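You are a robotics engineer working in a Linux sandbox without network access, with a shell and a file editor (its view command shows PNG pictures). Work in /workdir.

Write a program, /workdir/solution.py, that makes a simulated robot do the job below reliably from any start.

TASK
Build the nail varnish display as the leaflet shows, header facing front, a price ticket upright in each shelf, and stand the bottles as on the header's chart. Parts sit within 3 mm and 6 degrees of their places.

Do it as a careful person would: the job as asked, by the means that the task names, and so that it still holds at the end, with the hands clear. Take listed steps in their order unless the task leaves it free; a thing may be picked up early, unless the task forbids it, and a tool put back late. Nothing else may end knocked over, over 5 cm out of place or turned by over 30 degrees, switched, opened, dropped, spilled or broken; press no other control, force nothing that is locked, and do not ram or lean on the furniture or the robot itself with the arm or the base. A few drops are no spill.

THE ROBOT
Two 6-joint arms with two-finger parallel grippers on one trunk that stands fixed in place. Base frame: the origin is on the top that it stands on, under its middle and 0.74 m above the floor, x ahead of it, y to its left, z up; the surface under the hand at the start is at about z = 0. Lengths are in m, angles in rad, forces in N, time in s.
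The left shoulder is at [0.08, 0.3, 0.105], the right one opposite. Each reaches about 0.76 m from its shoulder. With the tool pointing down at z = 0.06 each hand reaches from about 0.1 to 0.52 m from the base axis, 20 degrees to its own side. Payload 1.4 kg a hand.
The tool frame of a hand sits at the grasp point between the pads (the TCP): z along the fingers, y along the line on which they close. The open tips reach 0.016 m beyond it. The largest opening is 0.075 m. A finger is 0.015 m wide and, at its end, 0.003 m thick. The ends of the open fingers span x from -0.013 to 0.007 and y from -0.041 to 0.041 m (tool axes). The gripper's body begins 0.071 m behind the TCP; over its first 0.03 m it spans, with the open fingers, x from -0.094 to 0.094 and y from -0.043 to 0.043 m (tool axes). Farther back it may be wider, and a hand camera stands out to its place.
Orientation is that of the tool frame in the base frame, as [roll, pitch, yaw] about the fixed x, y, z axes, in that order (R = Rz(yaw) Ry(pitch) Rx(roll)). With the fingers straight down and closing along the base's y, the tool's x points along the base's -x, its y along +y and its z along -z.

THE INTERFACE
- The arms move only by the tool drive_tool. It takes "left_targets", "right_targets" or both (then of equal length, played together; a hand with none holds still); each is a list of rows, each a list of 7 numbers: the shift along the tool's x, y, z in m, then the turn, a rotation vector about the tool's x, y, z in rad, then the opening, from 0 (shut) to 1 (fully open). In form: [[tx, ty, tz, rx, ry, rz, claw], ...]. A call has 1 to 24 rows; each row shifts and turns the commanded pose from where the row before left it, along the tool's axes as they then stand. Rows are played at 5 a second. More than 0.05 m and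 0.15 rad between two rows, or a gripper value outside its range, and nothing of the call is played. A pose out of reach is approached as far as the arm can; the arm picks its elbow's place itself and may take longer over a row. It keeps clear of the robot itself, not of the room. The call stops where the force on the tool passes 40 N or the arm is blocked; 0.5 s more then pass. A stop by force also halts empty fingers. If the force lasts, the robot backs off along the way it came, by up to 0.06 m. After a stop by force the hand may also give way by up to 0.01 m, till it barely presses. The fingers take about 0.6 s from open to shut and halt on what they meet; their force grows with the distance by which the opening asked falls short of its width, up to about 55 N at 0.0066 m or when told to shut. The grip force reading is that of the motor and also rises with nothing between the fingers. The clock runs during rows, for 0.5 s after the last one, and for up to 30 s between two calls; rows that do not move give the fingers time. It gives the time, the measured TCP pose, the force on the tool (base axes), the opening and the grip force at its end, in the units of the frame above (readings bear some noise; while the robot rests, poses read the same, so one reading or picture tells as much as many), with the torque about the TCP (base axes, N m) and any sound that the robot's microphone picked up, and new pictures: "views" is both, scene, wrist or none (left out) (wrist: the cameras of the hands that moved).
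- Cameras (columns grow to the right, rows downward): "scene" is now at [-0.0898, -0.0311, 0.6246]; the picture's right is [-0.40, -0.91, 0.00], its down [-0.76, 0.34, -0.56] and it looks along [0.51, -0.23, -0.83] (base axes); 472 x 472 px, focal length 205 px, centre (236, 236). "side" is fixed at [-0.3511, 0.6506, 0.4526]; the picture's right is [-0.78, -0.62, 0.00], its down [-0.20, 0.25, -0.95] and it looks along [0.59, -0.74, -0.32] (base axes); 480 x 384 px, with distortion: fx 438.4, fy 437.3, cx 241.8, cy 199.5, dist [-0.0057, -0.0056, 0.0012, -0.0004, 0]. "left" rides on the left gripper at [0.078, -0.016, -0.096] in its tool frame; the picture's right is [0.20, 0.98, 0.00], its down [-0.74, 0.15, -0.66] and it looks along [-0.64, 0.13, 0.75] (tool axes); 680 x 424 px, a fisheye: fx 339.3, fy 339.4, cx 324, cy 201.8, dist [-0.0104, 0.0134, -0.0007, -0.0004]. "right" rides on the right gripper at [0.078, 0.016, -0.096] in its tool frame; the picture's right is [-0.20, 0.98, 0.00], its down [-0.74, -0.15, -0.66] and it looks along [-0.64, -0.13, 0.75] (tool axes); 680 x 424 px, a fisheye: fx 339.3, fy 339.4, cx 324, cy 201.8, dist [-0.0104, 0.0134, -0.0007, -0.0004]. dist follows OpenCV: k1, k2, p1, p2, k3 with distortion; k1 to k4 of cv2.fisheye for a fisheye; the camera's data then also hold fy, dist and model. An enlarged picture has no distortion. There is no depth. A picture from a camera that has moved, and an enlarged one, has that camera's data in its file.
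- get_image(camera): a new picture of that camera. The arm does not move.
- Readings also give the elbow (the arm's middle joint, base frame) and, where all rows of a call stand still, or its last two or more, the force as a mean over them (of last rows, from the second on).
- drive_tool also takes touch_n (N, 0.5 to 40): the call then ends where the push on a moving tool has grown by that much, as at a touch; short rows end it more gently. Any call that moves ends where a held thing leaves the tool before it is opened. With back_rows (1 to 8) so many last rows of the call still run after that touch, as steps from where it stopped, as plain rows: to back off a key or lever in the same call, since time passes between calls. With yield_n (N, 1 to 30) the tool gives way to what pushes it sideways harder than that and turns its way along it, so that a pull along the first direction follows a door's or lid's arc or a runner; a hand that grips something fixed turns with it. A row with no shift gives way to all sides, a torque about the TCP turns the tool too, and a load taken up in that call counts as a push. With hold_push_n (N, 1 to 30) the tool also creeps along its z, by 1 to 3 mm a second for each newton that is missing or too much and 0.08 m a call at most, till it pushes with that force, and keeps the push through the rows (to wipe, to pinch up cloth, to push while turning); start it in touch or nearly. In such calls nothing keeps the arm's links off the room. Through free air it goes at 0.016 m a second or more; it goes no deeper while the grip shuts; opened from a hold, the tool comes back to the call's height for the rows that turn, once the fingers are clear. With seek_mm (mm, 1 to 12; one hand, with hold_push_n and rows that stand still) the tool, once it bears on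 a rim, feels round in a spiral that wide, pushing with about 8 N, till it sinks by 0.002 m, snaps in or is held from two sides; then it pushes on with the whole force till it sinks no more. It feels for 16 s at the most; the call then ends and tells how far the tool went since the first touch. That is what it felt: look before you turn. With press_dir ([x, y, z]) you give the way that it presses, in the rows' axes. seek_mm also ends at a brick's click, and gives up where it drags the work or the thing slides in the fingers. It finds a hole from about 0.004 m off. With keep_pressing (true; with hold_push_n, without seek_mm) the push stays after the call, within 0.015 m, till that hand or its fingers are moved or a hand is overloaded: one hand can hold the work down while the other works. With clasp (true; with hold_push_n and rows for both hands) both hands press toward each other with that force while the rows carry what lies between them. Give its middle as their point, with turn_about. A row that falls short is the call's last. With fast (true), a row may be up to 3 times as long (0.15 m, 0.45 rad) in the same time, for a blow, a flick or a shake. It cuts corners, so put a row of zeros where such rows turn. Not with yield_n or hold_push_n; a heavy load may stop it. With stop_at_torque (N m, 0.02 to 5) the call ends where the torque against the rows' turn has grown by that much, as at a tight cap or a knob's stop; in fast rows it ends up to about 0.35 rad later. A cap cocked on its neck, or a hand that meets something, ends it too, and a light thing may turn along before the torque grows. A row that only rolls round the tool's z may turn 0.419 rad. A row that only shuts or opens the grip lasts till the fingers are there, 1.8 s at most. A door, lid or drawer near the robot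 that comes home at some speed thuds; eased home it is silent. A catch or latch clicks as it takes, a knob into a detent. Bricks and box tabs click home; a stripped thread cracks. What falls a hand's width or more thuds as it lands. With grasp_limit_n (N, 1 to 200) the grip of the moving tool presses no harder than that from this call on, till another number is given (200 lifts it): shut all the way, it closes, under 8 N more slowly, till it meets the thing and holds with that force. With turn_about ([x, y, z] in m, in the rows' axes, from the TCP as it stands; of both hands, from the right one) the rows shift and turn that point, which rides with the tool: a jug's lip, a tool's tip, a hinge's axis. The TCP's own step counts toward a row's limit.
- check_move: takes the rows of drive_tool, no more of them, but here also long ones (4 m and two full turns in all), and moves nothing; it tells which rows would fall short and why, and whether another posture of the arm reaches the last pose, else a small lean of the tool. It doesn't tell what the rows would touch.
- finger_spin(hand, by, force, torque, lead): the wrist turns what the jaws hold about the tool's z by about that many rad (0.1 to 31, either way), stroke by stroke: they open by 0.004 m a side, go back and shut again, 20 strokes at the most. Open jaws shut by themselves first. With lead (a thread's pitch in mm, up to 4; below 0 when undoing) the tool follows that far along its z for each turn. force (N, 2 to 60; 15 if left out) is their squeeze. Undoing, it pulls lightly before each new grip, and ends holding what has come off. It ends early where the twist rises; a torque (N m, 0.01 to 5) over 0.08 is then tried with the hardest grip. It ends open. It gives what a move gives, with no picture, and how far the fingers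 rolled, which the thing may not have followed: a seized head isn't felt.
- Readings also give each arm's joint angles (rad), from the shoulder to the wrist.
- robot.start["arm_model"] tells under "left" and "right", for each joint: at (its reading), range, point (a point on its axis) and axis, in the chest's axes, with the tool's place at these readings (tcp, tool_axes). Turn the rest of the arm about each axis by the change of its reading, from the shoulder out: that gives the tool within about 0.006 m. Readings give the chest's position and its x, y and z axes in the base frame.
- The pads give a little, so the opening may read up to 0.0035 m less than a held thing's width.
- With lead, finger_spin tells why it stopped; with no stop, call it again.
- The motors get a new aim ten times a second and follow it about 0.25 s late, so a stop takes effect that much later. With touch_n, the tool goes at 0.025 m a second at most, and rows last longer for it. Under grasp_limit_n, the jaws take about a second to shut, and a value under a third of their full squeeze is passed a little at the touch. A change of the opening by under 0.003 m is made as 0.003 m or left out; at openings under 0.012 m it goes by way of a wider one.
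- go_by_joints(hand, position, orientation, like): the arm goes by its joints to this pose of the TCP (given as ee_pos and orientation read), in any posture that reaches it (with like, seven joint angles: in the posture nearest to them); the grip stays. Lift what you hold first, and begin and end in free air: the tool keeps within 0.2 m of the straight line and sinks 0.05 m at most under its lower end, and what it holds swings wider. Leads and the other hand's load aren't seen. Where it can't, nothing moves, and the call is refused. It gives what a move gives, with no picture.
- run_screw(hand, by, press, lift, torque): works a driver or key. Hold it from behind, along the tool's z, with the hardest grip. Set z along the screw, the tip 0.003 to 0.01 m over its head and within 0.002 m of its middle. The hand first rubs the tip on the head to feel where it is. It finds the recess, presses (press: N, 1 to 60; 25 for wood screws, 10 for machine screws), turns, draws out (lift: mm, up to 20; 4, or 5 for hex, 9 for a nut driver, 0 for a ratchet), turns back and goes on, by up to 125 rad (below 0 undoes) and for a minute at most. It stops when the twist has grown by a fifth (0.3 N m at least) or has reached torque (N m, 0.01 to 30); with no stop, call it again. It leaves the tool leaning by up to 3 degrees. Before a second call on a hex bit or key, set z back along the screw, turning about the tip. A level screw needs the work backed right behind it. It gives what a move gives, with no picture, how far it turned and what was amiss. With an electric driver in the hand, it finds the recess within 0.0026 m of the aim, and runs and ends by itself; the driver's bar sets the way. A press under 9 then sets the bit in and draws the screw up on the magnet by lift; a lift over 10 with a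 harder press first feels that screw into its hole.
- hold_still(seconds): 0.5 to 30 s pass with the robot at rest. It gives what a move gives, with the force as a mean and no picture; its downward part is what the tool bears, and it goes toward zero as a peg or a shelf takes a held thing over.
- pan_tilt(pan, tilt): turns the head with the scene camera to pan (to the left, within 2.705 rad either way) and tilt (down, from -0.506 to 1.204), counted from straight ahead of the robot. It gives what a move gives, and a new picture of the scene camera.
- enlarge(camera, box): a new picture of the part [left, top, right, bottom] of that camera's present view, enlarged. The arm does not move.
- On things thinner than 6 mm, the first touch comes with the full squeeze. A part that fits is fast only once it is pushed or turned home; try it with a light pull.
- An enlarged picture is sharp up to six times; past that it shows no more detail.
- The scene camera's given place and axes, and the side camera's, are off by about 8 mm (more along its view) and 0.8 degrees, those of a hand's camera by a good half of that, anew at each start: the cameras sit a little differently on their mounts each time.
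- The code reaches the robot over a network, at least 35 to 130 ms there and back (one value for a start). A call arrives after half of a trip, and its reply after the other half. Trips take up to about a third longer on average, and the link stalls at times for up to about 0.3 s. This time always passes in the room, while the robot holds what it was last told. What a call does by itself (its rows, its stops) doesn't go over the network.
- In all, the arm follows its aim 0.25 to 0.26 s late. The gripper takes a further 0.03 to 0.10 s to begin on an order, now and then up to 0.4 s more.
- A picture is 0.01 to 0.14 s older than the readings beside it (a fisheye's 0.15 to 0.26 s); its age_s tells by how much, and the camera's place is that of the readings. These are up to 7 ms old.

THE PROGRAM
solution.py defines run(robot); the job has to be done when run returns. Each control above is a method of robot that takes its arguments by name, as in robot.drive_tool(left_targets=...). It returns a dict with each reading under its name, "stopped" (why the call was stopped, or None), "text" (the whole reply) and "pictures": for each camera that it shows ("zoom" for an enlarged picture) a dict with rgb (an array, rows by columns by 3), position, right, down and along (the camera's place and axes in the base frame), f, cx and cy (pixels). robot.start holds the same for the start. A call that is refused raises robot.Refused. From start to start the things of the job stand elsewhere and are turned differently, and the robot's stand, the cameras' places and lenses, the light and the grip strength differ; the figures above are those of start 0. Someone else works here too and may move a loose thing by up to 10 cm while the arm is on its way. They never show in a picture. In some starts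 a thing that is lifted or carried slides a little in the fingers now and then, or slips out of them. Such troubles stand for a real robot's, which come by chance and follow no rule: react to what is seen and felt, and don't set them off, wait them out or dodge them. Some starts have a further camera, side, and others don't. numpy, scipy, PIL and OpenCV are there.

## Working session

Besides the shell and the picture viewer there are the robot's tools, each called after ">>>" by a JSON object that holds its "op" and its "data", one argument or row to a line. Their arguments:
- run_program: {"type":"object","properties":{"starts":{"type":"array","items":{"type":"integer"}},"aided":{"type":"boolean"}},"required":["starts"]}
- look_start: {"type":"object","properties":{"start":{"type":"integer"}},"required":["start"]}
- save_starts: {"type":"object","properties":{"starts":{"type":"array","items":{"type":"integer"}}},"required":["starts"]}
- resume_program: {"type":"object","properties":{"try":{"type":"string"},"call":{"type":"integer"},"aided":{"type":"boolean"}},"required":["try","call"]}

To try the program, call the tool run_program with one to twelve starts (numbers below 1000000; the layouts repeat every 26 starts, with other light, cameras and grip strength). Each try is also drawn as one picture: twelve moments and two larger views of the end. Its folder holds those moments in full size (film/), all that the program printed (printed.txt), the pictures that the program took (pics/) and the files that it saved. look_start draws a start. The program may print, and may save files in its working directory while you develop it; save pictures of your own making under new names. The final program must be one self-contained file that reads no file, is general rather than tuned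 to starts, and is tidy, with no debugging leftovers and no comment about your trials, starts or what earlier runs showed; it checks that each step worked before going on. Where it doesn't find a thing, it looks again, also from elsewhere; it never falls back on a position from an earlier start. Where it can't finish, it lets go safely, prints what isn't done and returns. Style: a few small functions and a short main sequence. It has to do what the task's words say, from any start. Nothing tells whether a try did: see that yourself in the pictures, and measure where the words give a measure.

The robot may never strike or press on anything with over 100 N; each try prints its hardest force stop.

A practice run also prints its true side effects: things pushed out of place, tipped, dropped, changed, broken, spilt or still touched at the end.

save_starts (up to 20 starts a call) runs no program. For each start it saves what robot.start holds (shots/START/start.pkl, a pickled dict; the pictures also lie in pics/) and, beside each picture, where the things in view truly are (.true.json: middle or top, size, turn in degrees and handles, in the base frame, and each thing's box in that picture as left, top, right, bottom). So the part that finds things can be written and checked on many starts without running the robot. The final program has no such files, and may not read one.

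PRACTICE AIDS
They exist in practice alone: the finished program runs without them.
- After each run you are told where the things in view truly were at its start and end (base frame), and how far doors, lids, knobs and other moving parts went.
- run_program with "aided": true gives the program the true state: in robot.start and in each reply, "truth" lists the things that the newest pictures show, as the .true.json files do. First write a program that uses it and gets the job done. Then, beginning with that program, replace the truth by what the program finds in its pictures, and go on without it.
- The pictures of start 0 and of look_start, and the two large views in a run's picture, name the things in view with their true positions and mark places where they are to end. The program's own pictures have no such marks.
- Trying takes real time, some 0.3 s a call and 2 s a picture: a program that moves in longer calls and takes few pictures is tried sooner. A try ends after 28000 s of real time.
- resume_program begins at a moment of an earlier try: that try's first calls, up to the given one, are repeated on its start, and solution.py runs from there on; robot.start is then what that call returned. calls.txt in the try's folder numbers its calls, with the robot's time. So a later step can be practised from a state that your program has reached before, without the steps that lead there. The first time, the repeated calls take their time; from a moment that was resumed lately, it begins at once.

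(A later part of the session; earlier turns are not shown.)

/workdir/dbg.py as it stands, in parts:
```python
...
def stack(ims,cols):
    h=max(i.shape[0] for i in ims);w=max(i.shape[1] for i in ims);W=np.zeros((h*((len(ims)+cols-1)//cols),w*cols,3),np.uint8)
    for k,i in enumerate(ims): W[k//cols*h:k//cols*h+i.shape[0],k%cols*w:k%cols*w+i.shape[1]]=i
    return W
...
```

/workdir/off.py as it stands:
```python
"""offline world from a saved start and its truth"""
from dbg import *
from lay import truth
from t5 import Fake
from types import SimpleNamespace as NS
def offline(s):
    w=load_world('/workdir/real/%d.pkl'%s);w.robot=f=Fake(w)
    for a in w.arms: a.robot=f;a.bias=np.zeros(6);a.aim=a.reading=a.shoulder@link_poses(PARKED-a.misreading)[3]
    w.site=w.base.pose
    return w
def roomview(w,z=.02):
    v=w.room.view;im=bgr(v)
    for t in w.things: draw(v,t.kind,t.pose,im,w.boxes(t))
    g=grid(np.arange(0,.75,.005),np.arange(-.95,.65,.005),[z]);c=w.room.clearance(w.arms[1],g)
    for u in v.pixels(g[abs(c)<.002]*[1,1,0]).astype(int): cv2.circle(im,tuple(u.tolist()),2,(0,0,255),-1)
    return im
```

```bash
cd /workdir && cat src/3_vision.py; sed -n 1,387p src/6_planner.py
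```

```text
# ---------------------------------------------------------------- vision

TINTS = {'pink': (300, 368, .1, .75), 'purple': (240, 312, .2, 1), 'yellow': (42, 70, .5, 1), 'white': (0, 360, 0, .3),
         'any': (0, 360, 0, 1)}


def balanced(image):
    """Takes the camera's colour cast out, going by the whitest pixels. Overexposed ones stay as they are."""
    pixels = image[::6, ::6].reshape(-1, 3)
    pixels = pixels[pixels.max(1) < 253]
    white = np.median(pixels[pixels.min(1) >= np.percentile(pixels.min(1), 97)], 0) + 1
    cast = np.clip(white / white.mean(), .87, 1.13)
    return image / (1 + (cast - 1) * np.clip((255 - image.max(2, keepdims=True)) / 30, 0, 1))


class View:
    """A pinhole picture with its camera's pose, and the balls of the robot that may hide things in it."""

    def __init__(self, image, pose, lens, balls):
        self.image = balanced(cv2.GaussianBlur(image.astype(np.float32), (0, 0), .7))
        self.pose, self.focal, self.centre, self.balls = pose, lens[0, 0], lens[:2, 2], balls
        self.size, self.maps = np.array(image.shape[1::-1]), {}

    @property
    def eye(self):
        return self.pose[:3, 3]

    def pixels(self, points):
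        local = (points - self.eye) @ self.pose[:3, :3]
        return self.focal * local[..., :2] / np.maximum(local[..., 2:], 1e-4) + self.centre

    def shows(self, points):
        pixels = self.pixels(points)
        return ((pixels > 3) & (pixels < self.size - 4)).all(-1)

    def sees(self, points, boxes):
        seen = self.shows(points)
        seen[seen] = (~behind_boxes(self.eye, points[seen], boxes, .7 * MM)
                      & ~behind_balls(self.eye, points[seen], self.balls, 1.5 * MM))
        return seen

    def colours(self, pixels):
        spots = pixels.reshape(len(pixels), -1, 2).astype(np.float32)
        found = cv2.remap(self.image, spots, None, cv2.INTER_LINEAR, borderMode=cv2.BORDER_REPLICATE)
        return found.reshape(pixels.shape[:-1] + (3,))

    def look_up(self, table, pixels, shrink=1, layer=0):
        x, y = (np.clip((pixels[..., k] + .5) / shrink, 0, table.shape[2 - k] - 1).astype(int) for k in (0, 1))
        return table[layer, y, x]

    def tinted(self, tint, points):
        """Whether the picture has this tint at, or right beside, the points."""
        if tint not in self.maps:
            hue, saturation, value = cv2.split(cv2.cvtColor(self.image, cv2.COLOR_RGB2HSV))
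            low, high, pale, deep = TINTS[tint]
            mask = ((hue - low) % 360 <= high - low) & (saturation >= pale) & (saturation <= deep) & (value > 25)
            self.maps[tint] = np.pad(ndimage.maximum_filter(mask, 5)[1:-1, 1:-1], 1)[None]
        return self.look_up(self.maps[tint], self.pixels(points))

    def edginess(self, shrink):
        """For eight directions, how strong an edge runs that way at each pixel of the shrunken picture."""
        if shrink not in self.maps:
            small = cv2.resize(self.image, None, fx=1 / shrink, fy=1 / shrink, interpolation=cv2.INTER_AREA)
            dx, dy = cv2.Sobel(small, -1, 1, 0) / 8, cv2.Sobel(small, -1, 0, 1) / 8
            xx, xy, yy = (dx * dx).sum(-1), (dx * dy).sum(-1), (dy * dy).sum(-1)
            strength, layers = np.sqrt(xx + yy), []
            for sin, cos in ((np.sin(a), np.cos(a)) for a in np.arange(8) * np.pi / 8):
                share = (xx * sin ** 2 - 2 * xy * sin * cos + yy * cos ** 2) / (xx + yy + 1e-6)
                layer = cv2.GaussianBlur(share ** 3 * strength / (strength + 8), (0, 0), 1)
                layers.append(np.pad(layer[1:-1, 1:-1], 1))
            self.maps[shrink] = np.array(layers, np.float32)
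        return self.maps[shrink]


def facing(view, kind, poses):
    """Bottles are turned about their axis to face the camera; other parts stay as they are."""
    if kind != 'bottle':
        return poses
    eye = inv(poses) @ np.r_[view.eye, 1]
    return poses @ frame(turn=Z * np.arctan2(eye[..., :1], -eye[..., 1:2]))


def seen_edges(view, shape, pose, boxes):
    """Points and directions, in the part's axes, of the edges in view, and their share of those facing the camera."""
    points, along, face, other_face, rounding = np.split(shape.edges, [3, 6, 9, 12], 1)
    eye = apply(inv(pose), view.eye)
    sight = unit(eye - points)
    a, b = (face * sight).sum(1), (other_face * sight).sum(1)
    outward = unit(np.cross(along, sight))
    outward *= np.sign((outward * (face + other_face)).sum(1))[:, None]
    points = points + rounding * (np.where((a * b < 0)[:, None], outward, unit(face + other_face)) - face - other_face)
    turned_to = (np.maximum(a, b) > .05) & ((a == b) | ~behind_boxes(eye, points, shape.boxes, -.4 * MM))
    seen = np.flatnonzero(turned_to)[view.sees(apply(pose, points[turned_to]), boxes)]
    return points[seen], along[seen], len(seen) / max(1, turned_to.sum())


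def edge_scores(view, points, along, poses, step, faces=None):
    """How well edges lie on the picture's edges at each pose, with a tolerance of about half a step."""
    depth = max((poses[:, :3, 3].mean(0) - view.eye) @ view.pose[:3, 2], distance(poses, view.pose).mean() / 2)
    shrink = int(np.clip(round(.6 * step * view.focal / depth), 1, 8))
    scores = []
    for some in np.array_split(poses, len(poses) // 2000 + 1):
        pixels = view.pixels(apply(some, points))
        run = view.pixels(apply(some, points + along * MM)) - pixels
        layer = np.round(np.arctan2(run[..., 1], run[..., 0]) * 8 / np.pi).astype(int) % 8
        found = view.look_up(view.edginess(shrink), pixels, shrink, layer)
        if faces is not None:
            sight = (inv(some) @ np.r_[view.eye, 1])[:, None, :3] - points
            found = found * (np.maximum((sight * faces[:, :3]).sum(-1), (sight * faces[:, 3:]).sum(-1)) > 0)
        scores.append(found.mean(1))
    return np.concatenate(scores)


def edge_offsets(view, pixels, normals, reach):
    """Places and weights of the picture's edges along each normal."""
    steps = np.arange(-reach - 2, reach + 3)
    sideways = np.array([-1.5, 0, 1.5])[:, None] * (normals[:, ::-1] * [-1, 1])[:, None, None]
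    patch = view.colours(pixels[:, None, None] + steps[:, None, None] * normals[:, None, None] + sideways)
    slope = np.linalg.norm((patch[:, 2:] - patch[:, :-2]).mean(2), axis=-1) / 2
    askew = np.linalg.norm(patch[:, 2:-2, 2] - patch[:, 2:-2, 0], axis=-1) / 3
    a, b, c = slope[:, :-2], slope[:, 1:-1], slope[:, 2:]
    peak = (b > a) & (b >= c) & (b > 1)
    weights = peak * b / (b + 2.5) * b ** 2 / (b ** 2 + 6 * askew ** 2 + 1e-6)
    return steps[2:-2] + peak * .5 * (a - c) / np.minimum(a - 2 * b + c, -1e-6), weights


class Fit:
    """A part's pose pulled from a start onto the picture's edges, and toward a guess that has the given covariance.

    It tells how well the edges match, what share of them is seen, and whether the part would be in plain view.
    Its merit also counts how many edges it accounts for.
    """

    def __init__(self, view, kind, start, guess, covariance, boxes):
        self.pose, self.quality, self.merit, self.seen, self.plain, shape = start, 0, 0, 0, False, SHAPES[kind]
        points, along, share = seen_edges(view, shape, start, boxes)
        if len(points) < 12:
            return
        prior, rows = 4 * np.linalg.inv(covariance), np.arange(len(points))
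        for width in (3, 2, 1.5, 1, 1):
            world = apply(self.pose, points)
            pixels = view.pixels(world)
            normals = unit(view.pixels(apply(self.pose, points + along * 1e-4)) - pixels)[:, ::-1] * [1, -1]
            places, weights = edge_offsets(view, pixels, normals, int(2.5 * width) + 2)
            local = (world - view.eye) @ view.pose[:3, :3]
            pull = view.focal / local[:, 2:] * np.c_[normals, -(normals * local[:, :2]).sum(1) / local[:, 2]]
            pull = pull @ view.pose[:3, :3].T @ self.pose[:3, :3]
            jacobian, drift, step = np.c_[pull, np.cross(points, pull)], offset(guess, self.pose), np.zeros(6)
            for _ in range(4):
                match = weights * np.exp(-.5 * ((places - (jacobian @ step)[:, None]) / width) ** 2)
                best = match.argmax(1)
                weighted = jacobian.T * match[rows, best] / width ** 2
                step = np.linalg.solve(weighted @ jacobian + prior, weighted @ places[rows, best] - prior @ drift)
            self.pose = self.pose @ twist(step)
        spots, broad = apply(self.pose, shape.tinted), breadth(view.eye, kind, start) > .3
        tinted = view.tinted(shape.tint, spots[view.sees(spots, boxes)])
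        right_tint = min(1, (tinted.sum() + 2) / ((.85 if broad else .5) * len(tinted) + 2))
        self.quality = match[rows, best].mean() / shape.crisp * right_tint
        self.seen, self.merit = share, self.quality * len(points) ** .4
        self.plain = share > .5 and broad and local[:, 2].mean() / view.focal < 1.15 * MM
        self.covariance = 4 * np.linalg.inv(weighted @ jacobian + prior)


def best_apart(poses, scores, count, apart):
    """The best poses, none of which lies like a better one."""
    marks = np.c_[poses[:, :3, 3], poses[:, :3, 0] * 40 * MM]
    scores, chosen = scores.copy(), []
    while len(chosen) < count and scores.max() > 0:
        chosen.append(scores.argmax())
        scores[np.linalg.norm(marks - marks[chosen[-1]], axis=1) < apart] = 0
    return poses[chosen]


def track(view, kind, guess, covariance, boxes):
    """The best fit among poses that are drawn ever more closely round the guess."""
    turned_back = inv(facing(view, kind, guess)) @ guess
    guess, covariance = guess @ inv(turned_back), restated(covariance, turned_back)
    points, along, _ = seen_edges(view, SHAPES[kind], guess, boxes)
    starts = [guess]
    if len(points) >= 12:
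        thin, root = len(points) // 120 + 1, np.linalg.cholesky(covariance)
        step = np.sqrt(np.trace(covariance[:3, :3]) + np.trace(covariance[3:, 3:]) * (points ** 2).sum(1).mean()) / 4
        draws = np.zeros((30, 6))
        for scale in .4 ** np.arange(1 + max(0, np.log(step / MM) / np.log(2.5))):
            draws = np.repeat(draws, int(30 + 120 * scale * min(1, step / (8 * MM))), 0)
            draws += scale * RANDOM.normal(size=draws.shape) @ root.T
            scores = edge_scores(view, points[::thin], along[::thin], guess @ twist(draws), step * scale)
            draws = draws[np.argsort(-scores)[:30]]
        starts += list(best_apart(guess @ twist(draws), np.arange(30., 0, -1), 4, MM))
    fits = [Fit(view, kind, start, guess, covariance, boxes) for start in starts]
    drifts = [offset(guess, fit.pose) for fit in fits]
    scores = [fit.quality - .004 * drift @ np.linalg.solve(covariance, drift) for fit, drift in zip(fits, drifts)]
    best = fits[np.argmax(scores)]
    best.pose = best.pose @ turned_back
    return best


def spread(shifts, turns):
    """A covariance from deviations in mm and degrees."""
    return np.diag(np.r_[np.multiply(shifts, MM), np.multiply(turns, DEG)] ** 2)


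def resting_spread(kind):
    leans = {'side': (1, 2), 'header': (2, 1), 'ticket': (3, 1)}.get(kind, (.7, .7))
    return spread((4, 4, 2), (*leans, .01 if kind == 'bottle' else 2))


def breadth(eye, kind, poses):
    """How large a part looks from the eye, as a share of its largest face: little where it is seen edge-on."""
    size = np.ptp(SHAPES[kind].edges[:, :3], axis=0)
    return abs(unit((inv(poses) @ np.r_[eye, 1])[..., :3] - Z * size[2] / 2)) @ (size.min() / size)


def detect(view, kind, boxes, places):
    """Fits, best first, of parts of one kind that rest at any of the places, turned any way."""
    shape, poses = SHAPES[kind], []
    places = places + Z * rest_height(kind)
    places = places[box_distance(places, boxes) > 8 * MM]
    for yaw in [0] if kind == 'bottle' else np.arange(0, 360, 4) * DEG:
        turned = apply(frame(turn=Z * yaw), shape.tinted)
        left = places[view.tinted(shape.tint, places + turned[0])]
        left = left[view.tinted(shape.tint, left[:, None] + turned).mean(1) > .8]
        poses.append(frame(left, Z * yaw))
    poses = np.concatenate(poses)
    for count, step, keep in ((25, 6 * MM, 3000), (200, 3 * MM, 1000)):
        if not len(poses):
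            return []
        poses = facing(view, kind, poses)
        edges = shape.edges[::len(shape.edges) // count + 1]
        scores = edge_scores(view, edges[:, :3], edges[:, 3:6], poses, step, edges[:, 6:12])
        scores *= breadth(view.eye, kind, poses) ** .15
        best = np.argsort(-scores)[:keep]
        poses, scores = poses[best], scores[best]
    fits = []
    for pose in best_apart(poses, scores, 6 + 3 * COUNTS[kind], 9 * MM):
        hidden_by = np.vstack([boxes, placed(shape.holder, pose)])
        fits.append(track(view, kind, pose, resting_spread(kind) / 4, hidden_by))
    return sorted(fits, key=lambda fit: -fit.quality * breadth(view.eye, kind, fit.pose) ** .15)


# ---------------------------------------------------------------- paths

LEVERS = np.array([.4, .4, .3, .2, .15, .1])  # about how far each joint moves the hand, in m per rad


def clearance(world, arm, joints, gap, boxes, laden=False):
    """The least free space round the arm for each set of joints."""
    centres, radii = arm.balls(joints, gap, laden)
    inner, outer = centres[..., :INNER_BALLS - 5, :], centres[..., INNER_BALLS:, :]
    apart = ((outer ** 2).sum(-1)[..., None] + (inner ** 2).sum(-1)[..., None, :]
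             - 2 * outer @ np.swapaxes(inner, -1, -2))
    own = ((np.sqrt(np.maximum(apart, 0)) - radii[:INNER_BALLS - 5]).min(-1) - radii[INNER_BALLS:]).min(-1) - 5 * MM
    centres, radii = centres[..., STAND_BALLS:, :], radii[STAND_BALLS:]
    free = np.minimum(world.room.clearance(arm, centres), centres[..., 2])
    low = centres[..., 2] - radii < (boxes[:, 2] + (abs(boxes[:, 12:]) * boxes[:, 3:6]).sum(1)).max(initial=0) + 50 * MM
    free[low] = np.minimum(free[low], box_distance(centres[low], boxes))
    return np.minimum((free - radii).min(-1), 4 * np.minimum(2 * own, arm.guard_room(joints)))


def travel_length(a, b):
    return np.linalg.norm((b - a) * LEVERS, axis=-1)


def between(a, b, step):
    return np.linspace(a, b, int(travel_length(a, b) / step) + 2)


def step_out(arm, joints, aim, room):
    """Of some steps from these joints, one that gains free space and, after that, leads toward the aim."""
    tool, size = arm.tool_at(joints), RANDOM.uniform(.02, .12)
    steps = np.vstack([arm.solve(np.array([raised(tool, size), backed(tool, size)])),
                       joints + size * unit(RANDOM.normal([0, -.5, 0, 0, 0, 0], 1, (14, 6))) / LEVERS])
    gains = np.minimum(room(steps), .06) - .15 * travel_length(steps, aim) - (arm.leeway(steps) < DEG)
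    return steps[np.argmax(gains + RANDOM.normal(0, 4 * MM, len(steps)))]


def way_out(arm, joints, room):
    """Joints a little above or behind these, where a straight way leads to more free space."""
    tool, sizes = arm.tool_at(joints), np.linspace(0, .05, 6)[:, None]
    tools = np.concatenate([raised(tool, sizes), backed(tool, sizes)])
< truncated lines 281-364 >
...bout 1
EASY_SITE = 22
SWEEP = 22 * MM  # the room that the base needs beside its way
HARDEST_STEPS = [('header', 0), ('ticket', 0), ('side', 0), ('side', 1), ('bottle', 0), ('bottle', 2),
                 ('ticket', 2), ('shelf', 2), ('shelf', 0), ('bottle', 6), ('bottle', 8)]


def pinches(pads, headings, tilts, width, slack, cost=0):
    """Rows of pad point, heading, tilt, the part's width there, the fingers' opening and a cost."""
    return [(*np.multiply(pad, MM), heading * DEG, tilt * DEG, width * MM, (width + 2 * slack) * MM, cost)
            for pad in pads for heading in headings for tilt in tilts]


class Grasps:
    """The ways to hold a kind of part, and the turns that it may take at either end of a move.

    The part meets its seat's rim at the height rim and is clear of it at hover; it comes down from shy in front of it.
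    The hand comes and goes over the length back.
    """

    def __init__(self, kind, rows, rim, hover, back, shy=0, leans=(0,), play=0, yaws=(0,)):
        rows, shape = np.array(rows), SHAPES[kind]
        tools = backed(pointing(rows[:, :3], rows[:, 3], rows[:, 4]), 8 * MM)
        hand = np.vstack([hand_balls(1), hand_balls(-1)])
        fingers = apply(backed(tools, back * MM), FINGER_BALLS[:, :3])
        fits = ((box_distance(apply(tools, hand[:, :3]), shape.boxes) > hand[:, 3] + 2 * MM).all(1)
                & (box_distance(fingers, shape.boxes) > FINGER_BALLS[:, 3] + 4 * MM).all(1))
        middle = np.average(shape.boxes[:, :2], 0, shape.boxes[:, 3:6].prod(1))
        costs = rows[:, 7] + np.linalg.norm(rows[:, :2] - middle, axis=1) / .08 + .3 * rows[:, 4] ** 2
        self.tools, self.widths, self.openings, self.costs = tools[fits], rows[fits, 5], rows[fits, 6], costs[fits]
        self.leans, self.yaws = grid(leans, yaws).T[..., None] * DEG
        self.play = play * DEG
        self.rim, self.hover, self.back, self.shy = np.array([rim, hover, back, shy]) * MM

    def turns(self, placing):
        """The part's turns for each grasp. It leans about its foot when placed, and about the pads when taken."""
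        pivots = Z * (self.tools @ [0, 0, 8 * MM, 1])[:, 2:3] * (not placing)
        return frame(turn=Z * self.yaws[:, None]) @ frame(pivots, X * self.leans[:, None]) @ frame(-pivots)

    def open_to(self, arm):
        """For an arm with a load, only the grasp that it has."""
        grasps = copy.copy(self)
        if arm.load:
            held = (inv(arm.hold), *arm.pinch, 0)
            grasps.tools, grasps.widths, grasps.openings, grasps.costs = (np.array([value]) for value in held)
        return grasps


GRASPS = {
    'base': Grasps('base', pinches(grid((-70, 70), (-25, 0, 25), [17]), (90, -90), (0, 15, 30), 14.4, 10), 0, 12, 35),
    'side': Grasps('side', pinches([(0, -5, 36), (0, 22, 56), (0, 45, 64)], (90, -90), range(-20, 70, 10), 5, 10),
                   18, 30, 45),
    'shelf': Grasps('shelf', pinches(grid((-40, -20, 0, 20, 40), [0], [12]), (0, 180), (-10, 0, 10), 43, 7)
                    + pinches(grid((-60, -40, -20, 0, 20, 40, 60), [0], [15]), (0, 180), (-25, 20, 30, 40), 43, 7, .1)
                    + pinches([(0, 6, 19)], (90, -90), (15, 25, 35, 42), 58, 7, 2), 11, 23, 28, 8, (-12, -6, 0, 6, 12)),
    'header': Grasps('header', pinches(grid((-68, -45, -22, 0, 22, 45, 68), [0], (45, 70, 95, 115)), (0, 180),
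                                       range(-30, 110, 10), 3, 10), 20, 38, 56, 0, (-6, -3, 0, 3, 6), 3),
    'ticket': Grasps('ticket', pinches(grid((-10, 0, 10), [0], [26]), (0, 180), range(-30, 60, 15), 2, 8.5)
                     + pinches([(0, 0, 26)], (90, -90), (0, 15, 30, 42), 50, 6, 3), 10, 22, 28, 0,
                     (-9, -4, 0, 4, 9), 9, (0, 180)),
    'bottle': Grasps('bottle', pinches([(0, 0, 52)], [0], (-15, 0, 15, 25, 35, 42, 48), 14.4, 8)
                     + pinches([(0, 0, 58)], [0], (-43, -36, -28, 55, 62), 14.4, 8, 1)
                     + pinches([(1, 0, 53)], [0], (-54, -50, -45), 14.4, 8, 2)
                     + pinches([(0, 0, 26)], [0], (-39, -32), 24, 6, 8), 10, 22, 32, 0,
                     (-15, 0, 15), 0, range(0, 360, 15))}


def approach(arm, kind, tools):
    """Joints before a grasp."""
    tools = backed(tools, GRASPS[kind].back)
    return arm.solve_leaning(tools, (tools @ [0, 0, 16 * MM, 1])[..., :3], 16 * DEG)


def lifted(arm, kind, poses, tools):
    """Joints with the part just picked up. It may lean as it rises, and it draws back from the arm's stand."""
    out = (poses - arm.stand)[..., :3, 3] * [1, 1, 0]
    shift = unit(out) * np.clip(.115 - np.linalg.norm(out, axis=-1, keepdims=True), 0, 14 * MM)
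    shift += Z * (GRASPS[kind].hover if len(SHAPES[kind].holder) else 12 * MM)
    return arm.solve_leaning(frame(shift) @ tools, poses[..., :3, 3] + shift, 10 * DEG)


def stations(arm, kind, poses, tools, placing):
    """Joints at a grasp, before it, and with the part above its place."""
    above = arm.solve(raised(tools, GRASPS[kind].hover)) if placing else lifted(arm, kind, poses, tools)
    return np.stack([arm.solve(tools), approach(arm, kind, tools), above])


def options(world, arm, kind, pose, placing, fixed, movable=NO_BOXES, wanted=True):
    """For each grasp of a part at this pose, its lowest cost and the turn of the part for that."""
    grasps, caution = GRASPS[kind].open_to(arm), 1 / (1 + world.setbacks)
    turns = grasps.turns(placing)
    tools = pose @ turns @ grasps.tools
    able = (arm.leeway(arm.solve(tools)) > 2 * DEG * caution) & wanted & ~(placing & (abs(grasps.leans) > grasps.play))
    costs = np.full(able.shape, np.inf)
    if able.any():
        joints = stations(arm, kind, pose, tools[able], placing)
        gaps = np.broadcast_to(grasps.openings, able.shape)[able]
        leeway, room = arm.leeway(joints).min(0), clearance(world, arm, joints, gaps, fixed).min(0)
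        spare = clearance(world, arm, joints, gaps, movable).min(0) if len(movable) else room
        unhindered = spare > np.minimum(room, 3 * MM) - 1e-6
        tight = np.where(unhindered, 3 * MM / np.maximum(np.minimum(room, spare), MM), CLEARING)
        possible = (room > 1.5 * MM * caution) & (leeway > 2 * DEG * caution)
        costs[able] = np.where(possible, tight + 3 * DEG / leeway, np.inf)
    costs += (grasps.leans / (6 * DEG)) ** 2 + grasps.costs / 2
    return costs.min(0), turns[costs.argmin(0), np.arange(costs.shape[1])]


def covered(kind, poses, things, margin):
    """Those of the things that a part at these poses would come too close to."""
    balls = SHAPES[kind].balls
    centres = apply(poses, balls[:, :3])
    return [thing for thing in things if (box_distance(centres, thing.boxes) < balls[:, 3] + margin).any()]


def slide(start, target):
    """Poses of the base as it is drawn over the table to the target, and turned toward the end of the way."""
    shares = np.linspace(0, 1, 13)[:, None]
    places = start[:3, 3] + np.minimum(1, 1.4 * shares) * (target - start)[:3, 3]
    return frame(places, Z * (yaw_of(start) + shares ** 1.6 * offset(start, target)[5]))


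class Move:
    """One arm's way to take a thing from a start to a target with one grasp; the cost is infinite if there is none."""

    def __init__(self, world, arm, thing, start, target):
        self.arm, self.thing, self.start, self.target, self.seat = arm, thing, start, target, None
        movable, grasps = world.movable(thing), GRASPS[thing.kind].open_to(arm)
        boxes = world.boxes(thing, *movable), boxes_of_all(movable)
        costs, ends = options(world, arm, thing.kind, target, True, *boxes)
        wanted = costs < np.inf
        picking, starts = (0, ends) if arm.load else options(world, arm, thing.kind, start, False, *boxes, wanted)
        costs += picking + RANDOM.uniform(0, .4 * min(world.setbacks, 5), len(costs))
        for pose in slide(start, target)[2:-1:2] if thing is world.base else []:
            costs += options(world, arm, 'base', pose, True, boxes[0], NO_BOXES, costs < np.inf)[0] / 5
        best = costs.argmin()
        self.cost = costs[best] + .5 * (abs(arm.aimed - PARKED).max() < 12 * DEG)
        self.grasp, self.opening, self.width = grasps.tools[best], grasps.openings[best], grasps.widths[best]
        self.first_turn, self.last_turn = starts[best], ends[best]

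    def blockers(self, world):
        """The things to put aside first."""
        kind, movable = self.thing.kind, world.movable(self.thing)
        ends = np.array([self.start @ self.first_turn, self.target @ self.last_turn])
        way = slide(self.start, self.target) if kind == 'base' else ends
        centres, radii = self.arm.balls(stations(self.arm, kind, way, way @ self.grasp, False), self.opening)
        return (covered(kind, way[1:], movable, (SWEEP if kind == 'base' else 10 * MM))
                + [thing for thing in movable if (box_distance(centres, thing.boxes) < radii + 1.5 * MM).any()])


def best_move(world, things, target, start=None):
    arms = [arm for arm in world.arms if arm.load] or world.ready_arms
    moves = [Move(world, arm, thing, thing.pose if start is None else start, target)
             for arm in arms for thing in things]
    return min(moves, key=lambda move: move.cost)


def floor_room(world, kind, poses, boxes):
    """How far a part at each of these poses is from the boxes and from the room."""
    balls = SHAPES[kind].balls[::len(SHAPES[kind].balls) // 100 + 1]
    centres = apply(poses, balls[:, :3])
    rooms = [box_distance(centres, boxes)] + [world.room.clearance(arm, centres) for arm in world.arms]
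    return (np.min(rooms, 0) - balls[:, 3]).min(1)


def free_spots(world, kind, boxes, margin, count):
    """Random poses on the table that keep this far from the boxes and from the room."""
    places = RANDOM.uniform((.12, -.5, 0), (.5, .45, 0), (count, 3))
    poses = frame(places, Z * RANDOM.uniform(-np.pi, np.pi, (count, 1)))
    return poses[floor_room(world, kind, poses, boxes) > margin]


def relay(world, thing, target=None):
    """The best move to a free spot of the table from which the thing can go on to the target, or to a seat."""
    plate, target = SHAPES['base'].boxes[:1], world.site @ SEATS[thing.kind][1] if target is None else target
    boxes = np.vstack([world.boxes(thing), *(placed(plate, pose) for pose in slide(world.base.pose, world.site))])
    spots, found = [free_spots(world, thing.kind, boxes, margin, 800)[:100] for margin in (40 * MM, SWEEP + 3 * MM)], []
    for spot in np.vstack(spots):
        if distance(spot, thing.pose) > .06 or abs(offset(spot, thing.pose)[5]) > .5 and thing.kind != 'bottle':
            move = best_move(world, [thing], spot)
            if move.cost < np.inf:
                found.append((move.cost + min(best_move(world, [thing], target, spot).cost, 3 * CLEARING), move))
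        if sum(cost < 1.5 * CLEARING for cost, _ in found) > 5:
            break
    if not found:
        raise Trouble(f'no way to move the {thing.kind}')
    return min(found, key=lambda pair: pair[0])[1]


def unblocked(world, move):
    """This move, or one that takes something out of its way."""
    for _ in range(3):
        for blocker in move.blockers(world)[:1]:
            move = relay(world, blocker)
    return move


def next_move(world, things, target, seat=None):
    """The move of one of the things to the target, or else a move that prepares it."""
    move = best_move(world, things, target)
    move.seat = seat
    if move.cost == np.inf and things[0] not in world.movable():
        raise Trouble(f'the {things[0].kind} cannot be brought to its place')
    return unblocked(world, move if move.cost < np.inf else relay(world, things[RANDOM.integers(len(things))], target))


def obstacles(world, site, kind, number):
    """What cannot be put aside when this step is due, if the display is built at this site."""
    before = STEPS[:STEPS.index((kind, number))]
    gone = [thing for other in {'base', kind, *dict(before)} for thing in world.of(other)]
    built = [placed(SHAPES[other].boxes, site @ SEATS[other][n]) for other, n in before]
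    return np.vstack([world.boxes(*gone, *world.movable()), placed(SHAPES['base'].boxes, site), *built])


def pick_costs(world, thing, fixed, wanted=(True, True)):
    """The cost of taking a thing, for each arm and grasp."""
    return np.array([options(world, arm, thing.kind, thing.pose, False, fixed, NO_BOXES, some)[0]
                     for arm, some in zip(world.ready_arms, wanted)])


def hemmed_in(world):
    """The loose things that will be much harder to take once the display stands beside them."""
    now = world.boxes(*world.movable())
    return [thing for thing in world.movable() if pick_costs(world, thing, now).min() + 3
            < pick_costs(world, thing, obstacles(world, world.site, thing.kind, 2)).min()]


def site_cost(world, site, picking, limit):
    """How awkward the job would be with the base at this site; the counting ends at the limit."""
    total = 0
    for kind, number in HARDEST_STEPS:
        fixed, seat = obstacles(world, site, kind, number), site @ SEATS[kind][number]
        placing = np.array([options(world, arm, kind, seat, True, fixed)[0] for arm in world.ready_arms])
        if kind in ('shelf', 'bottle'):
            costs = [min((picking[thing] + placing).min(), min(picking[thing].min(), 2) + placing.min() + 2)
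                     for thing in world.loose(kind)]
        else:
            costs = [(pick_costs(world, thing, fixed, picking[thing] + placing < np.inf) + placing).min()
                     for thing in world.loose(kind)]
            costs += 2 * np.maximum(np.array(costs) - 2.5, 0)  # these parts cannot be put aside for a better grasp
        total += min(np.mean(costs), 5 * CLEARING)
        if total > limit:
            break
    return total


def choose_site(world):
    """Where to build: where the base stands, unless the arms can work much better where it can be drawn to."""
    base, movable = world.base, world.movable()
    picking = {thing: pick_costs(world, thing, world.boxes(thing, *movable)) for thing in world.things}
    best, lowest = base.pose, site_cost(world, base.pose, picking, np.inf)
    fixed, efforts = world.boxes(base, *movable), []
    for site in free_spots(world, 'base', fixed, SWEEP, 6000) if lowest > EASY_SITE else []:
        way = slide(base.pose, site)
        room = floor_room(world, 'base', way, fixed)
        if (room > np.minimum(SWEEP, room[0] + np.arange(-1, 12) * 2 * MM)).all():
            clearing, turn = len(covered('base', way, movable, SWEEP)), abs(offset(base.pose, site)[5])
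            efforts.append((4 + 2 * clearing + 15 * distance(site, base.pose) + turn, site))
    for effort, site in sorted(efforts, key=lambda pair: pair[0])[:500]:
        cost = effort + site_cost(world, site, picking, lowest - effort)
        if cost < lowest and best_move(world, [base], site).cost < np.inf:
            best, lowest = site, cost
    return best
```

```bash
cd /workdir && cat dev.py; cat pv.py; cat dry.py; ls runs/051_start504 runs/051_start504/pics | head -40; wc -l runs/051_start504/calls.txt
```

```text
"""dev hooks: log.txt, overlays in looks/, checkpoints"""
from dbg import *
import re
SEEN=set();T0=time.time();S=dict(calls=0,t=0,n=0,truth=None)
def log(*a): print('%4.0f %4.0f c%d'%(time.time()-T0,S['t'],S['calls']),*a,file=open('log.txt','a'))
class Rob:
    def __init__(s,r): s.r=r;s.start=r.start;s.Refused=r.Refused
    def __getattr__(s,n):
        def f(**k):
            S['calls']+=1;d=getattr(s.r,n)(**k);S['t']=d.get('time_s',S['t'])
            if d.get('truth'): S['truth']=d['truth']
            if d.get('stopped'): log('STOPPED',d['stopped'])
            for l in d['text'].splitlines():
                key=re.sub(r'[-0-9.]+','',l)[:25]
                if 'sound' in l.lower() or 'heard' in l.lower() or 'short' in l.lower() or key not in SEEN and S['n']>2 and not l.startswith(('left','right','time','chest','head')): log('TEXT',l[:200])
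                SEEN.add(key)
            S['last']=d
            if S['t']>S.setdefault('t0',S['t'])+2300: raise RuntimeError('dev time cap')
            return d
        return f
def overlay(w,view,fits,name):
    im=bgr(view)
    for t,f in fits.items():
        if f.seen>0:
            draw(view,t.kind,f.pose,im,w.boxes(t),(0,255,0) if f.quality>GOOD_FIT else (0,0,255))
    os.makedirs('looks',exist_ok=True);cv2.imwrite('looks/'+name+'.jpg',im)
_look=World.look
def look(w,arm,*a,**k):
    before=list(w.things);pre=dict(things=[(t.kind,t.pose,t.seat) for t in w.things],hold=arm.hold,tool=arm.tool)
    view,fits=_look(w,arm,*a,**k);S['n']+=1;name='%03d'%S['n']
    overlay(w,view,fits,name)
    pickle.dump(dict(rgb=cv2.imencode('.png',S['last']['pictures']['zoom']['rgb'])[1],pose=view.pose,focal=view.focal,centre=view.centre,balls=view.balls,pre=pre,fits=[(t.kind,f.pose,f.quality,t.seat,t is arm.load) for t,f in fits.items()],boxes=[w.boxes(t) for t in fits],truth=S['truth'],tool=arm.tool),open('looks/'+name+'.pkl','wb'))
    log('look',name,arm.name,' '.join('%s%s:%.2f/%.2f'%(t.kind[:2],'*' if t is arm.load else '' if t.seat is None else t.seat,f.quality,f.seen) for t,f in fits.items() if f.seen>.05 and (len(fits)<6 or f.quality<GOOD_FIT and f.seen>.3 or t.kind=='base')),'LOST '+' '.join(t.kind for t in before if t not in w.things) if len(w.things)<len(before) else '')
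    return view,fits
World.look=look
_glance=World.glance
def glance(w,arm,things):
    pre=arm.hold;pre_things=[(t.kind,t.pose,t.seat) for t in w.things];pose0=[None];_sv=World.scene_view
    view,fits=_glance(w,arm,things);S['n']+=1;name='%03dg'%S['n']
    given=w.scene_error@camera_pose(S['last']['pictures']['zoom'])
    f2=dict(fits);f2[w.base]=copy.copy(fits[w.base]);f2[w.base].pose=view.pose@inv(given)@fits[w.base].pose
    overlay(w,view,f2,name)
    pickle.dump(dict(rgb=cv2.imencode('.png',S['last']['pictures']['zoom']['rgb'])[1],pose=view.pose,focal=view.focal,centre=view.centre,balls=view.balls,pre=dict(things=pre_things,hold=pre,tool=arm.tool),fits=[(t.kind,f.pose,f.quality,t.seat,t is arm.load) for t,f in f2.items()],boxes=[w.boxes(t) for t in fits],truth=S['truth'],tool=arm.tool),open('looks/'+name+'.pkl','wb'))
    log('glance',name,' '.join('%s%s:%.2f/%.2f'%(t.kind[:2],'*' if t is arm.load else '' if t.seat is None else t.seat,f.quality,f.seen) for t,f in fits.items()),'base',fmt(offset(w.base.pose,fits[w.base].pose)),'| load',fmt(offset(pre,arm.hold)),'|',' '.join('%.1f'%(apply(inv(w.seat('side',t.seat))@f.pose,[0,.07,.1])[0]/MM) for t,f in fits.items() if t.kind=='side'))
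    return view,fits
World.glance=glance
_survey=World.survey
def survey(w):
    _survey(w);v=w.room.view;im=bgr(v)
    for t in w.things: draw(v,t.kind,t.pose,im,w.boxes(t))
    S['n']+=1;os.makedirs('looks',exist_ok=True);cv2.imwrite('looks/%03ds.jpg'%S['n'],im);log('survey missing',w.missing())
World.survey=survey
def compare(w,truth):
    out=[]
    for t in truth:
        k=kind_of(t['name']);P=true_pose(t);c=w.of(k)
        if c:
            b=min(c,key=lambda x:distance(x.pose,P));d=(b.pose[:3,3]-P[:3,3])/MM;out.append('%s(%.0f,%.0f)'%(k[:2],d[0],d[1]))
    log('err',' '.join(out))
core.print=lambda *a: log('PRINT',*a)
def hook(name,after=None,before=None,owner=core):
    f=getattr(owner,name)
    def g(*a,**k):
        t=time.time()
        if before: before(*a,**k)
        try: r=f(*a,**k)
        except Trouble as e:
            if not getattr(e,'said',0): e.said=1;log('TROUBLE in',name,e)
            raise
        if time.time()-t>15 and name in('route','next_move','choose_site'): log(name,'took %.0f'%(time.time()-t))
        if after: after(r,*a,**k)
        return r
    setattr(owner,name,g)
    if owner is core: globals()[name]=g
for n in ('route','grab','pick','drag','sight','refresh','carry'): hook(n)
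def say_move(m,w,*a): log('MOVE',m.thing.kind,m.seat,m.arm.name,'%.1f'%m.cost,pp(m.start),'->',pp(m.target),'pad(%.0f %.0f %.0f) w%.0f tilt %.0f'%(*(m.grasp@[0,0,.008,1])[:3]/MM,m.width/MM,np.arccos(-m.grasp[2,2])/DEG*np.sign(m.grasp[2,0]*-1)))
hook('next_move');hook('unblocked',say_move)
hook('lower',lambda r,*d: log('  lower %.1f'%(r/MM),'calls',S['calls']-S['c0']),lambda *a: S.update(c0=S['calls']))
hook('place',lambda r,w,m: log('  placed',fmt(offset((w.seat(m.thing.kind,m.seat) if m.seat is not None else m.target@m.last_turn),m.thing.pose))),lambda w,m: log('  gap %.1f hold'%(m.arm.gap/MM),fmt(offset(np.eye(4),m.grasp@m.arm.hold))))
hook('choose_site',lambda r,w: log('SITE',pp(r)))
hook('take_stock',lambda r,w: (compare(w,S['truth0']),log('scene error',fmt(offset(np.eye(4),w.scene_error)))))
hook('settle',lambda r,a,goal,*x: log('  settle',S['calls']-S['c1'],fmt(offset(goal,a.tool)),'bias',fmt(a.bias)) if distance(goal,a.tool)>3.5*MM else 0,lambda *a: S.update(c1=S['calls']),Arm)
class Enough(BaseException): pass
def checkpoint(w,count=1):
    save_world(w,'w%d.pkl'%S['calls']);log('CHECKPOINT');S['steps']=S.get('steps',999)-count
    if S['steps']<0: raise Enough
_play=Arm.play
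def play(a,path,**k):
    try: _play(a,path,**k)
    finally:
        f=lambda x: ' '.join('%.2f'%v for v in x)
        print(S['calls'],a.name,len(path),'|',f(path[-1]/DEG),'|',f((a.joints-path[-1])/DEG),'|',f(a.bias/np.repeat([MM,DEG],3)),'|',f(a.force),'| %.1f %d'%(a.gap/MM,a.load is not None),file=open('joints.txt','a'))
Arm.play=play
hook('persist',None,lambda w,step,*d: checkpoint(w,step is core.fill_seat) if step is not core.fill_seat or not w.seated(*d) else 0)
def begin(robot):
    r=Rob(robot);S['truth0']=robot.start.get('truth',[])
    if 'arm_model' in robot.start and robot.start['time_s']<.1: return World(r),True
    for l in open('/workdir/resume.txt').read().splitlines():
        name,steps=l.split();w=pickle.load(open('/workdir/'+name,'rb'))
        if all(np.linalg.norm(a.reading[:3,3]-robot.start[a.name+'_ee_pos'])<.02 for a in w.arms): break
    else: raise RuntimeError('no checkpoint matches')
    S['steps']=int(steps);S['calls']=int(name.split('/w')[-1][:-4]);log('RESUME',name);w=load_world('/workdir/'+name,r)
    for a in w.arms: a.read(robot.start)
    return w,False
def dev_run(robot):
    import traceback
    w,fresh=begin(robot);S['w']=w
    if not fresh: core.get_ready=lambda w: setattr(w,'site',w.base.pose if any(t.seat is not None for t in w.things) else None)
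    try: exec(compile(SRC,'run','exec'),vars(core),dict(world=w,robot=w.robot))
    except Exception: log('CRASH',traceback.format_exc()[-1500:])
    except Enough: return
    S['steps']=999;checkpoint(w)
import inspect as _i,textwrap
SRC=textwrap.dedent(''.join(l for l in _i.getsourcelines(core.run)[0][1:] if 'World(' not in l)).replace('except Exception as','except Trouble as')
def probe(arm,goal,landing,aside,way):
    log('   peck goal %.0f'%(goal/MM),fmt(landing),'aside',np.round(aside[:2]/MM,1),'way',way)
core.probe=probe
"""pv.py run_start t0 t1 n : program's own zoom pictures between two robot times"""
import sys,glob,cv2,numpy as np
from dbg import stack
d='runs/'+sys.argv[1].replace('_','_start');C=[l.split() for l in open(d+'/calls.txt')]
E=[(int(c[0]),float(c[1])) for c in C if c[3]=='enlarge'];F=sorted(glob.glob(d+'/pics/*_zoom.png'),key=lambda f:int(f.split('/')[-1].split('_')[0]))
print(len(E),len(F));k=[i for i,e in enumerate(E) if float(sys.argv[2])<=e[1]<=float(sys.argv[3])];n=int(sys.argv[4]);ims=[]
for i in [k[int(j)] for j in np.linspace(0,len(k)-1,min(n,len(k)))]:
    im=cv2.resize(cv2.imread(F[i]),(340,340),interpolation=cv2.INTER_AREA);cv2.putText(im,'c%d %.0fs'%E[i],(5,20),0,.6,(0,255,255),2);ims.append(im)
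cv2.imwrite('pics/a.png',stack(ims,4))
"""whole job offline with perfect senses"""
import off,dev
from dev import *
from types import SimpleNamespace as NS
def look(w,arm,things=None):
    return None,{t:NS(quality=1,seen=1) for t in w.things}
World.look=look;World.glance=lambda w,arm,things:(None,{});dev.save_world=lambda *a:0
_grab=core.grab
def grab(w,m): S['m']=m;return _grab(w,m)
core.grab=grab
def refresh(w): w.base.sure=True
core.refresh=refresh
_read=Arm.read
def read(a,r):
    _read(a,r)
    if a.opening==0: a.gap=S['m'].width
Arm.read=read
World.bottle_seats=lambda w: dict(zip([n for n in range(9) if not w.seated('bottle',n)],w.loose('bottle')))
World.missing=lambda w: []
import dbg;core.probe=lambda *a:0;Arm.play=dev._play
_route=core.route;NF=[0]
def route(w,arm,goal):
    try: return _route(w,arm,goal)
    except Trouble:
        NF[0]+=1;w.dump=(arm.name,goal);dbg.save_world(w,'pics/rf%d_%d.pkl'%(s,NF[0]));raise
core.route=route
for s in map(int,sys.argv[1:]):
    w=off.offline(s);out=[];dev.log=lambda *a: out.append(' '.join(map(str,a)));t0=time.time()
    try:
        w.site=None;core.persist(w,core.set_up_base);t1=time.time()
        for k,n in STEPS[:9+len(w.of('bottle'))]: core.persist(w,core.fill_seat,k,n)
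        res='ok'
    except Trouble as e: res='FAIL %s'%e
    M=[l for l in out if l.startswith('MOVE')];open('pics/dry%d.txt'%s,'w').write('\n'.join(out))
    print(s,res,pp(w.site) if distance(w.site,off.offline(s).base.pose)>.001 else '','moves',len(M),'rows',w.robot.rows,'%.0f+%.0fs'%(t1-t0,time.time()-t1),[' '.join(l.split()[1:5]) for l in M if 'None' in l or float(l.split()[4])>3.5],[l[8:50] for l in out if 'TROUBLE' in l][:3],flush=True)
runs/051_start504:
calls.txt
film
film.png
pics
printed.txt
solution.py

runs/051_start504/pics:
000_left.json
000_left.png
000_right.json
000_right.png
000_scene.json
000_scene.png
000_side.json
000_side.png
011_scene.json
011_scene.png
012_zoom.json
012_zoom.png
013_zoom.json
013_zoom.png
014_zoom.json
014_zoom.png
015_zoom.json
015_zoom.png
016_zoom.json
016_zoom.png
017_zoom.json
017_zoom.png
018_zoom.json
018_zoom.png
019_zoom.json
019_zoom.png
026_scene.json
026_scene.png
027_zoom.json
027_zoom.png
028_zoom.json
591 runs/051_start504/calls.txt
```

```bash
cd /workdir && head -3 runs/051_start504/calls.txt | cut -c1-250; awk '{print $1,$2,$4,$5}' runs/051_start504/calls.txt | awk '$1>330' | grep -v check_move | awk '{k=$3" "$4; if(k!=p){printf "\n%s %s %s", $1,$2,k} else printf "+"; p=k}' | cut -c1-100 | head -150
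```

```text
1 0.1 s check_move
2 1.1 s drive_tool
3 1.2 s check_move

331 514.4 enlarge ++++++
339 531.2 drive_tool 
340 531.3 enlarge 
342 539.0 drive_tool +
345 543.5 enlarge 
347 546.9 drive_tool +++
354 554.9 enlarge 
356 559.8 drive_tool 
357 559.9 enlarge 
359 565.2 drive_tool ++
364 574.7 enlarge 
366 577.3 drive_tool ++
371 586.1 enlarge 
373 588.1 drive_tool ++
378 592.8 enlarge 
380 594.5 drive_tool +
383 600.2 enlarge 
385 603.8 drive_tool ++++
394 614.5 enlarge 
396 616.9 drive_tool +
399 622.5 enlarge 
401 627.8 drive_tool ++
406 637.4 enlarge 
408 639.7 drive_tool ++
413 648.3 enlarge 
415 650.2 drive_tool ++
420 654.9 enlarge 
422 656.6 drive_tool +++
429 668.9 enlarge 
431 672.6 drive_tool +++++++++
450 702.2 get_image 
451 702.3 enlarge +++++++
460 713.7 drive_tool 
461 713.8 enlarge 
463 720.5 drive_tool +++
470 733.4 enlarge 
472 736.5 drive_tool ++++++++++
493 768.8 get_image 
494 768.9 enlarge +++++++
503 780.0 drive_tool 
504 780.1 enlarge 
506 786.6 drive_tool +++
513 799.3 enlarge 
515 800.9 drive_tool +
518 806.6 enlarge 
520 808.2 drive_tool ++
525 815.6 enlarge 
527 817.2 drive_tool ++
532 824.7 enlarge 
534 826.4 drive_tool +
537 830.9 enlarge 
539 832.8 drive_tool +
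542 838.4 get_image 
543 838.5 enlarge +++++++
552 850.2 drive_tool 
553 850.3 enlarge 
555 857.0 drive_tool +++
562 869.3 enlarge 
564 870.7 drive_tool +
567 876.2 get_image 
568 876.4 enlarge +++++++
577 887.6 drive_tool 
578 887.7 enlarge 
580 894.7 drive_tool +++
587 906.7 enlarge 
589 907.9 drive_tool +
```

```bash
cd /workdir && grep -n -i "header\|TROUBLE\|he:\|he\*" runs/050_start322/log.txt | head -40; grep -h TROUBLE runs/049_*/log.txt runs/050_*/log.txt | cut -d' ' -f4- | sed 's/^.*TROUBLE/TROUBLE/' | sort | uniq -c
```

```text
100: 671  538 c356 MOVE header 0 right 3.0 (556 296 6 y-89) -> (471 90 90 y-98) pad(68 0 95) w3 tilt 80
101: 679  552 c365 look 055 right he:0.66/0.58 
103: 691  575 c379 TROUBLE in grab the fingers missed the header
108: 719  594 c395 MOVE header 0 right 3.5 (557 297 6 y-89) -> (471 90 90 y-98) pad(68 0 95) w3 tilt 80
109: 729  613 c404 look 058 right he:0.76/0.77 
111: 742  632 c417 look 059 right he*:0.75/0.30 
112: 743  632 c419 glance 060g ba:0.00/0.00 si0:0.85/0.04 si1:0.00/0.00 he*:0.83/0.78 base 0.0 0.0 0.0 0.0 0.0 -0.0 | load 2.0 -0.0 0.0 -0.0 1.4 0.0 | -0.2 0.0
114: 750  637 c422 look 061 right he*:0.74/0.27 
115: 752  637 c424 glance 062g ba:0.71/0.40 si0:0.60/0.18 si1:0.66/0.19 he*:0.84/0.85 base 1.6 -1.1 2.8 0.1 -0.1 -0.2 | load -4.9 -0.6 0.1 0.1 0.7 -0.4 | -1.2 -0.5
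116: 768  653 c431 look 063 right he*:0.80/0.25 
117: 770  653 c433 glance 064g ba:0.71/0.42 si0:0.67/0.23 si1:0.62/0.25 he*:0.84/0.86 base 1.6 -1.2 3.0 0.1 -0.1 -0.2 | load -1.4 0.2 -1.3 0.2 1.1 -0.7 | -0.9 -0.3
122: 791  668 c442 look 065 right he*:0.76/0.27 
123: 793  668 c444 glance 066g ba:0.69/0.41 si0:0.70/0.12 si1:0.51/0.14 he*:0.87/0.73 base 1.6 -1.1 2.9 0.1 -0.1 -0.2 | load -2.1 0.9 0.7 0.2 1.8 -1.0 | -1.1 -0.9
      1 TROUBLE in carry the bottle has not reached its place
      1 TROUBLE in carry the shelf has left the fingers
      3 TROUBLE in carry the shelf has not reached its place
      1 TROUBLE in grab the bottle is not where it was
      2 TROUBLE in grab the fingers missed the header
      1 TROUBLE in grab the side is not where it was
     19 TROUBLE in grab the ticket is not where it was
      1 TROUBLE in next_move the side cannot be brought to its place
      1 TROUBLE in place right arm: stopped in row 7 (right hand): the held thing left the tool; the commanded pose is now the measured one
      1 TROUBLE in place the bottle has slid too far in the fingers
```

```bash
cd /workdir && cat > t72.py <<'E'
import sys,glob,cv2,numpy as np
from dbg import stack
d='runs/051_start504';C=[l.split() for l in open(d+'/calls.txt')]
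E=[(int(c[0]),float(c[1])) for c in C if c[3]=='enlarge'];F=sorted(glob.glob(d+'/pics/*_zoom.png'),key=lambda f:int(f.split('/')[-1].split('_')[0]))
ims=[]
for i,e in enumerate(E):
    if e[0] in (429,470,504,513,518,525,532,537,562,587,553,578):
        print(e,F[i]);im=cv2.resize(cv2.imread(F[i]),(450,450),interpolation=cv2.INTER_AREA);cv2.putText(im,'c%d %.0fs'%e,(5,20),0,.6,(0,255,255),2);ims.append(im)
cv2.imwrite('pics/a.png',stack(ims,4))
E
python3 t72.py; grep -n "header" -A14 src/2_parts.py | sed -n 1,90p
```

```text
(429, 668.9) runs/051_start504/pics/467_zoom.png
(470, 733.4) runs/051_start504/pics/509_zoom.png
(504, 780.1) runs/051_start504/pics/544_zoom.png
(513, 799.3) runs/051_start504/pics/553_zoom.png
(518, 806.6) runs/051_start504/pics/558_zoom.png
(525, 815.6) runs/051_start504/pics/566_zoom.png
(532, 824.7) runs/051_start504/pics/573_zoom.png
(537, 830.9) runs/051_start504/pics/578_zoom.png
(553, 850.3) runs/051_start504/pics/594_zoom.png
(562, 869.3) runs/051_start504/pics/603_zoom.png
(578, 887.7) runs/051_start504/pics/619_zoom.png
(587, 906.7) runs/051_start504/pics/628_zoom.png
96:def header_shape():
97-    shape = Shape('pink', [*grid((-75, -35, 5, 40, 75), [0], (40, 65)), *grid((-75, -57, -39, -21), [0], (79, 127))],
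98-                  (-53, 53, -18, 18, -6, 20))
99-    outline = [(-86, 0)]
100-    for x in (-70, 70):
101-        outline += [(x - 5.8, 0), (x - 3.3, 2.5), (x - 3.3, 8), (x + 3.3, 8), (x + 3.3, 2.5), (x + 5.8, 0)]
102-    shape.prism(outline + [(86, 0), (86, 129.6), (80.6, 135), (-80.6, 135), (-86, 129.6)], 1, -1.5, 1.5)
103-    shape.fill(-86, 86, -1.5, 1.5, 0, 135)
104-    for outline in [rectangle(48, 102.15, 30, 26.15, 0)] + [arc(x, z, 0, 7.2, pieces=16) for x, _, z in CHART / MM]:
105-        shape.mark([(x, -1.6, z) for x, z, _ in outline], -Y)
106-    return shape
107-
108-
109-def ticket_shape():
110-    shape = Shape('yellow', grid((-20, 0, 20), (0,), (17, 30)), (-17, 17, -25, 25, -6, 12))
--
130:# The chart's dots on the header, and the seats on the base in the leaflet's order: bottles from the back row on.
131-CHART = np.array([(x, -1.6, z) for z in (118.2, 102, 85.8) for x in (30, 48, 66)]) * MM
132-SHELVES = [(0, -56, 30), (0, -10, 58), (0, 36, 86)]
133:SEATS = {'side': [(-70, 0, 6), (70, 0, 6)], 'shelf': SHELVES, 'header': [(0, 69.5, 90)],
134-         'ticket': [(0, y - 15.5, z + 6) for _, y, z in SHELVES[::-1]],
135-         'bottle': [(x, y + 6, z + 6) for _, y, z in SHELVES[::-1] for x in (-40, 0, 40)]}
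136-SEATS = {kind: frame(np.array(places) * MM) for kind, places in SEATS.items()}
137:SHAPES = {'base': base_shape(), 'side': side_shape(), 'shelf': shelf_shape(), 'header': header_shape(),
138-          'ticket': ticket_shape(), 'bottle': bottle_shape()}
139-COUNTS = {'base': 1, **{kind: len(seats) for kind, seats in SEATS.items()}}
140-STEPS = [(kind, number) for kind in SEATS for number in range(COUNTS[kind])]
141:SWATCHES = {'header': CHART, 'bottle': grid((-2.5, 0, 2.5), (-2.5, 0, 2.5), [66]) * MM}  # where colours are read
142-
143-
144-def rest_height(kind):
145-    return 6 * MM if len(SHAPES[kind].holder) else 0
146-
147-
```

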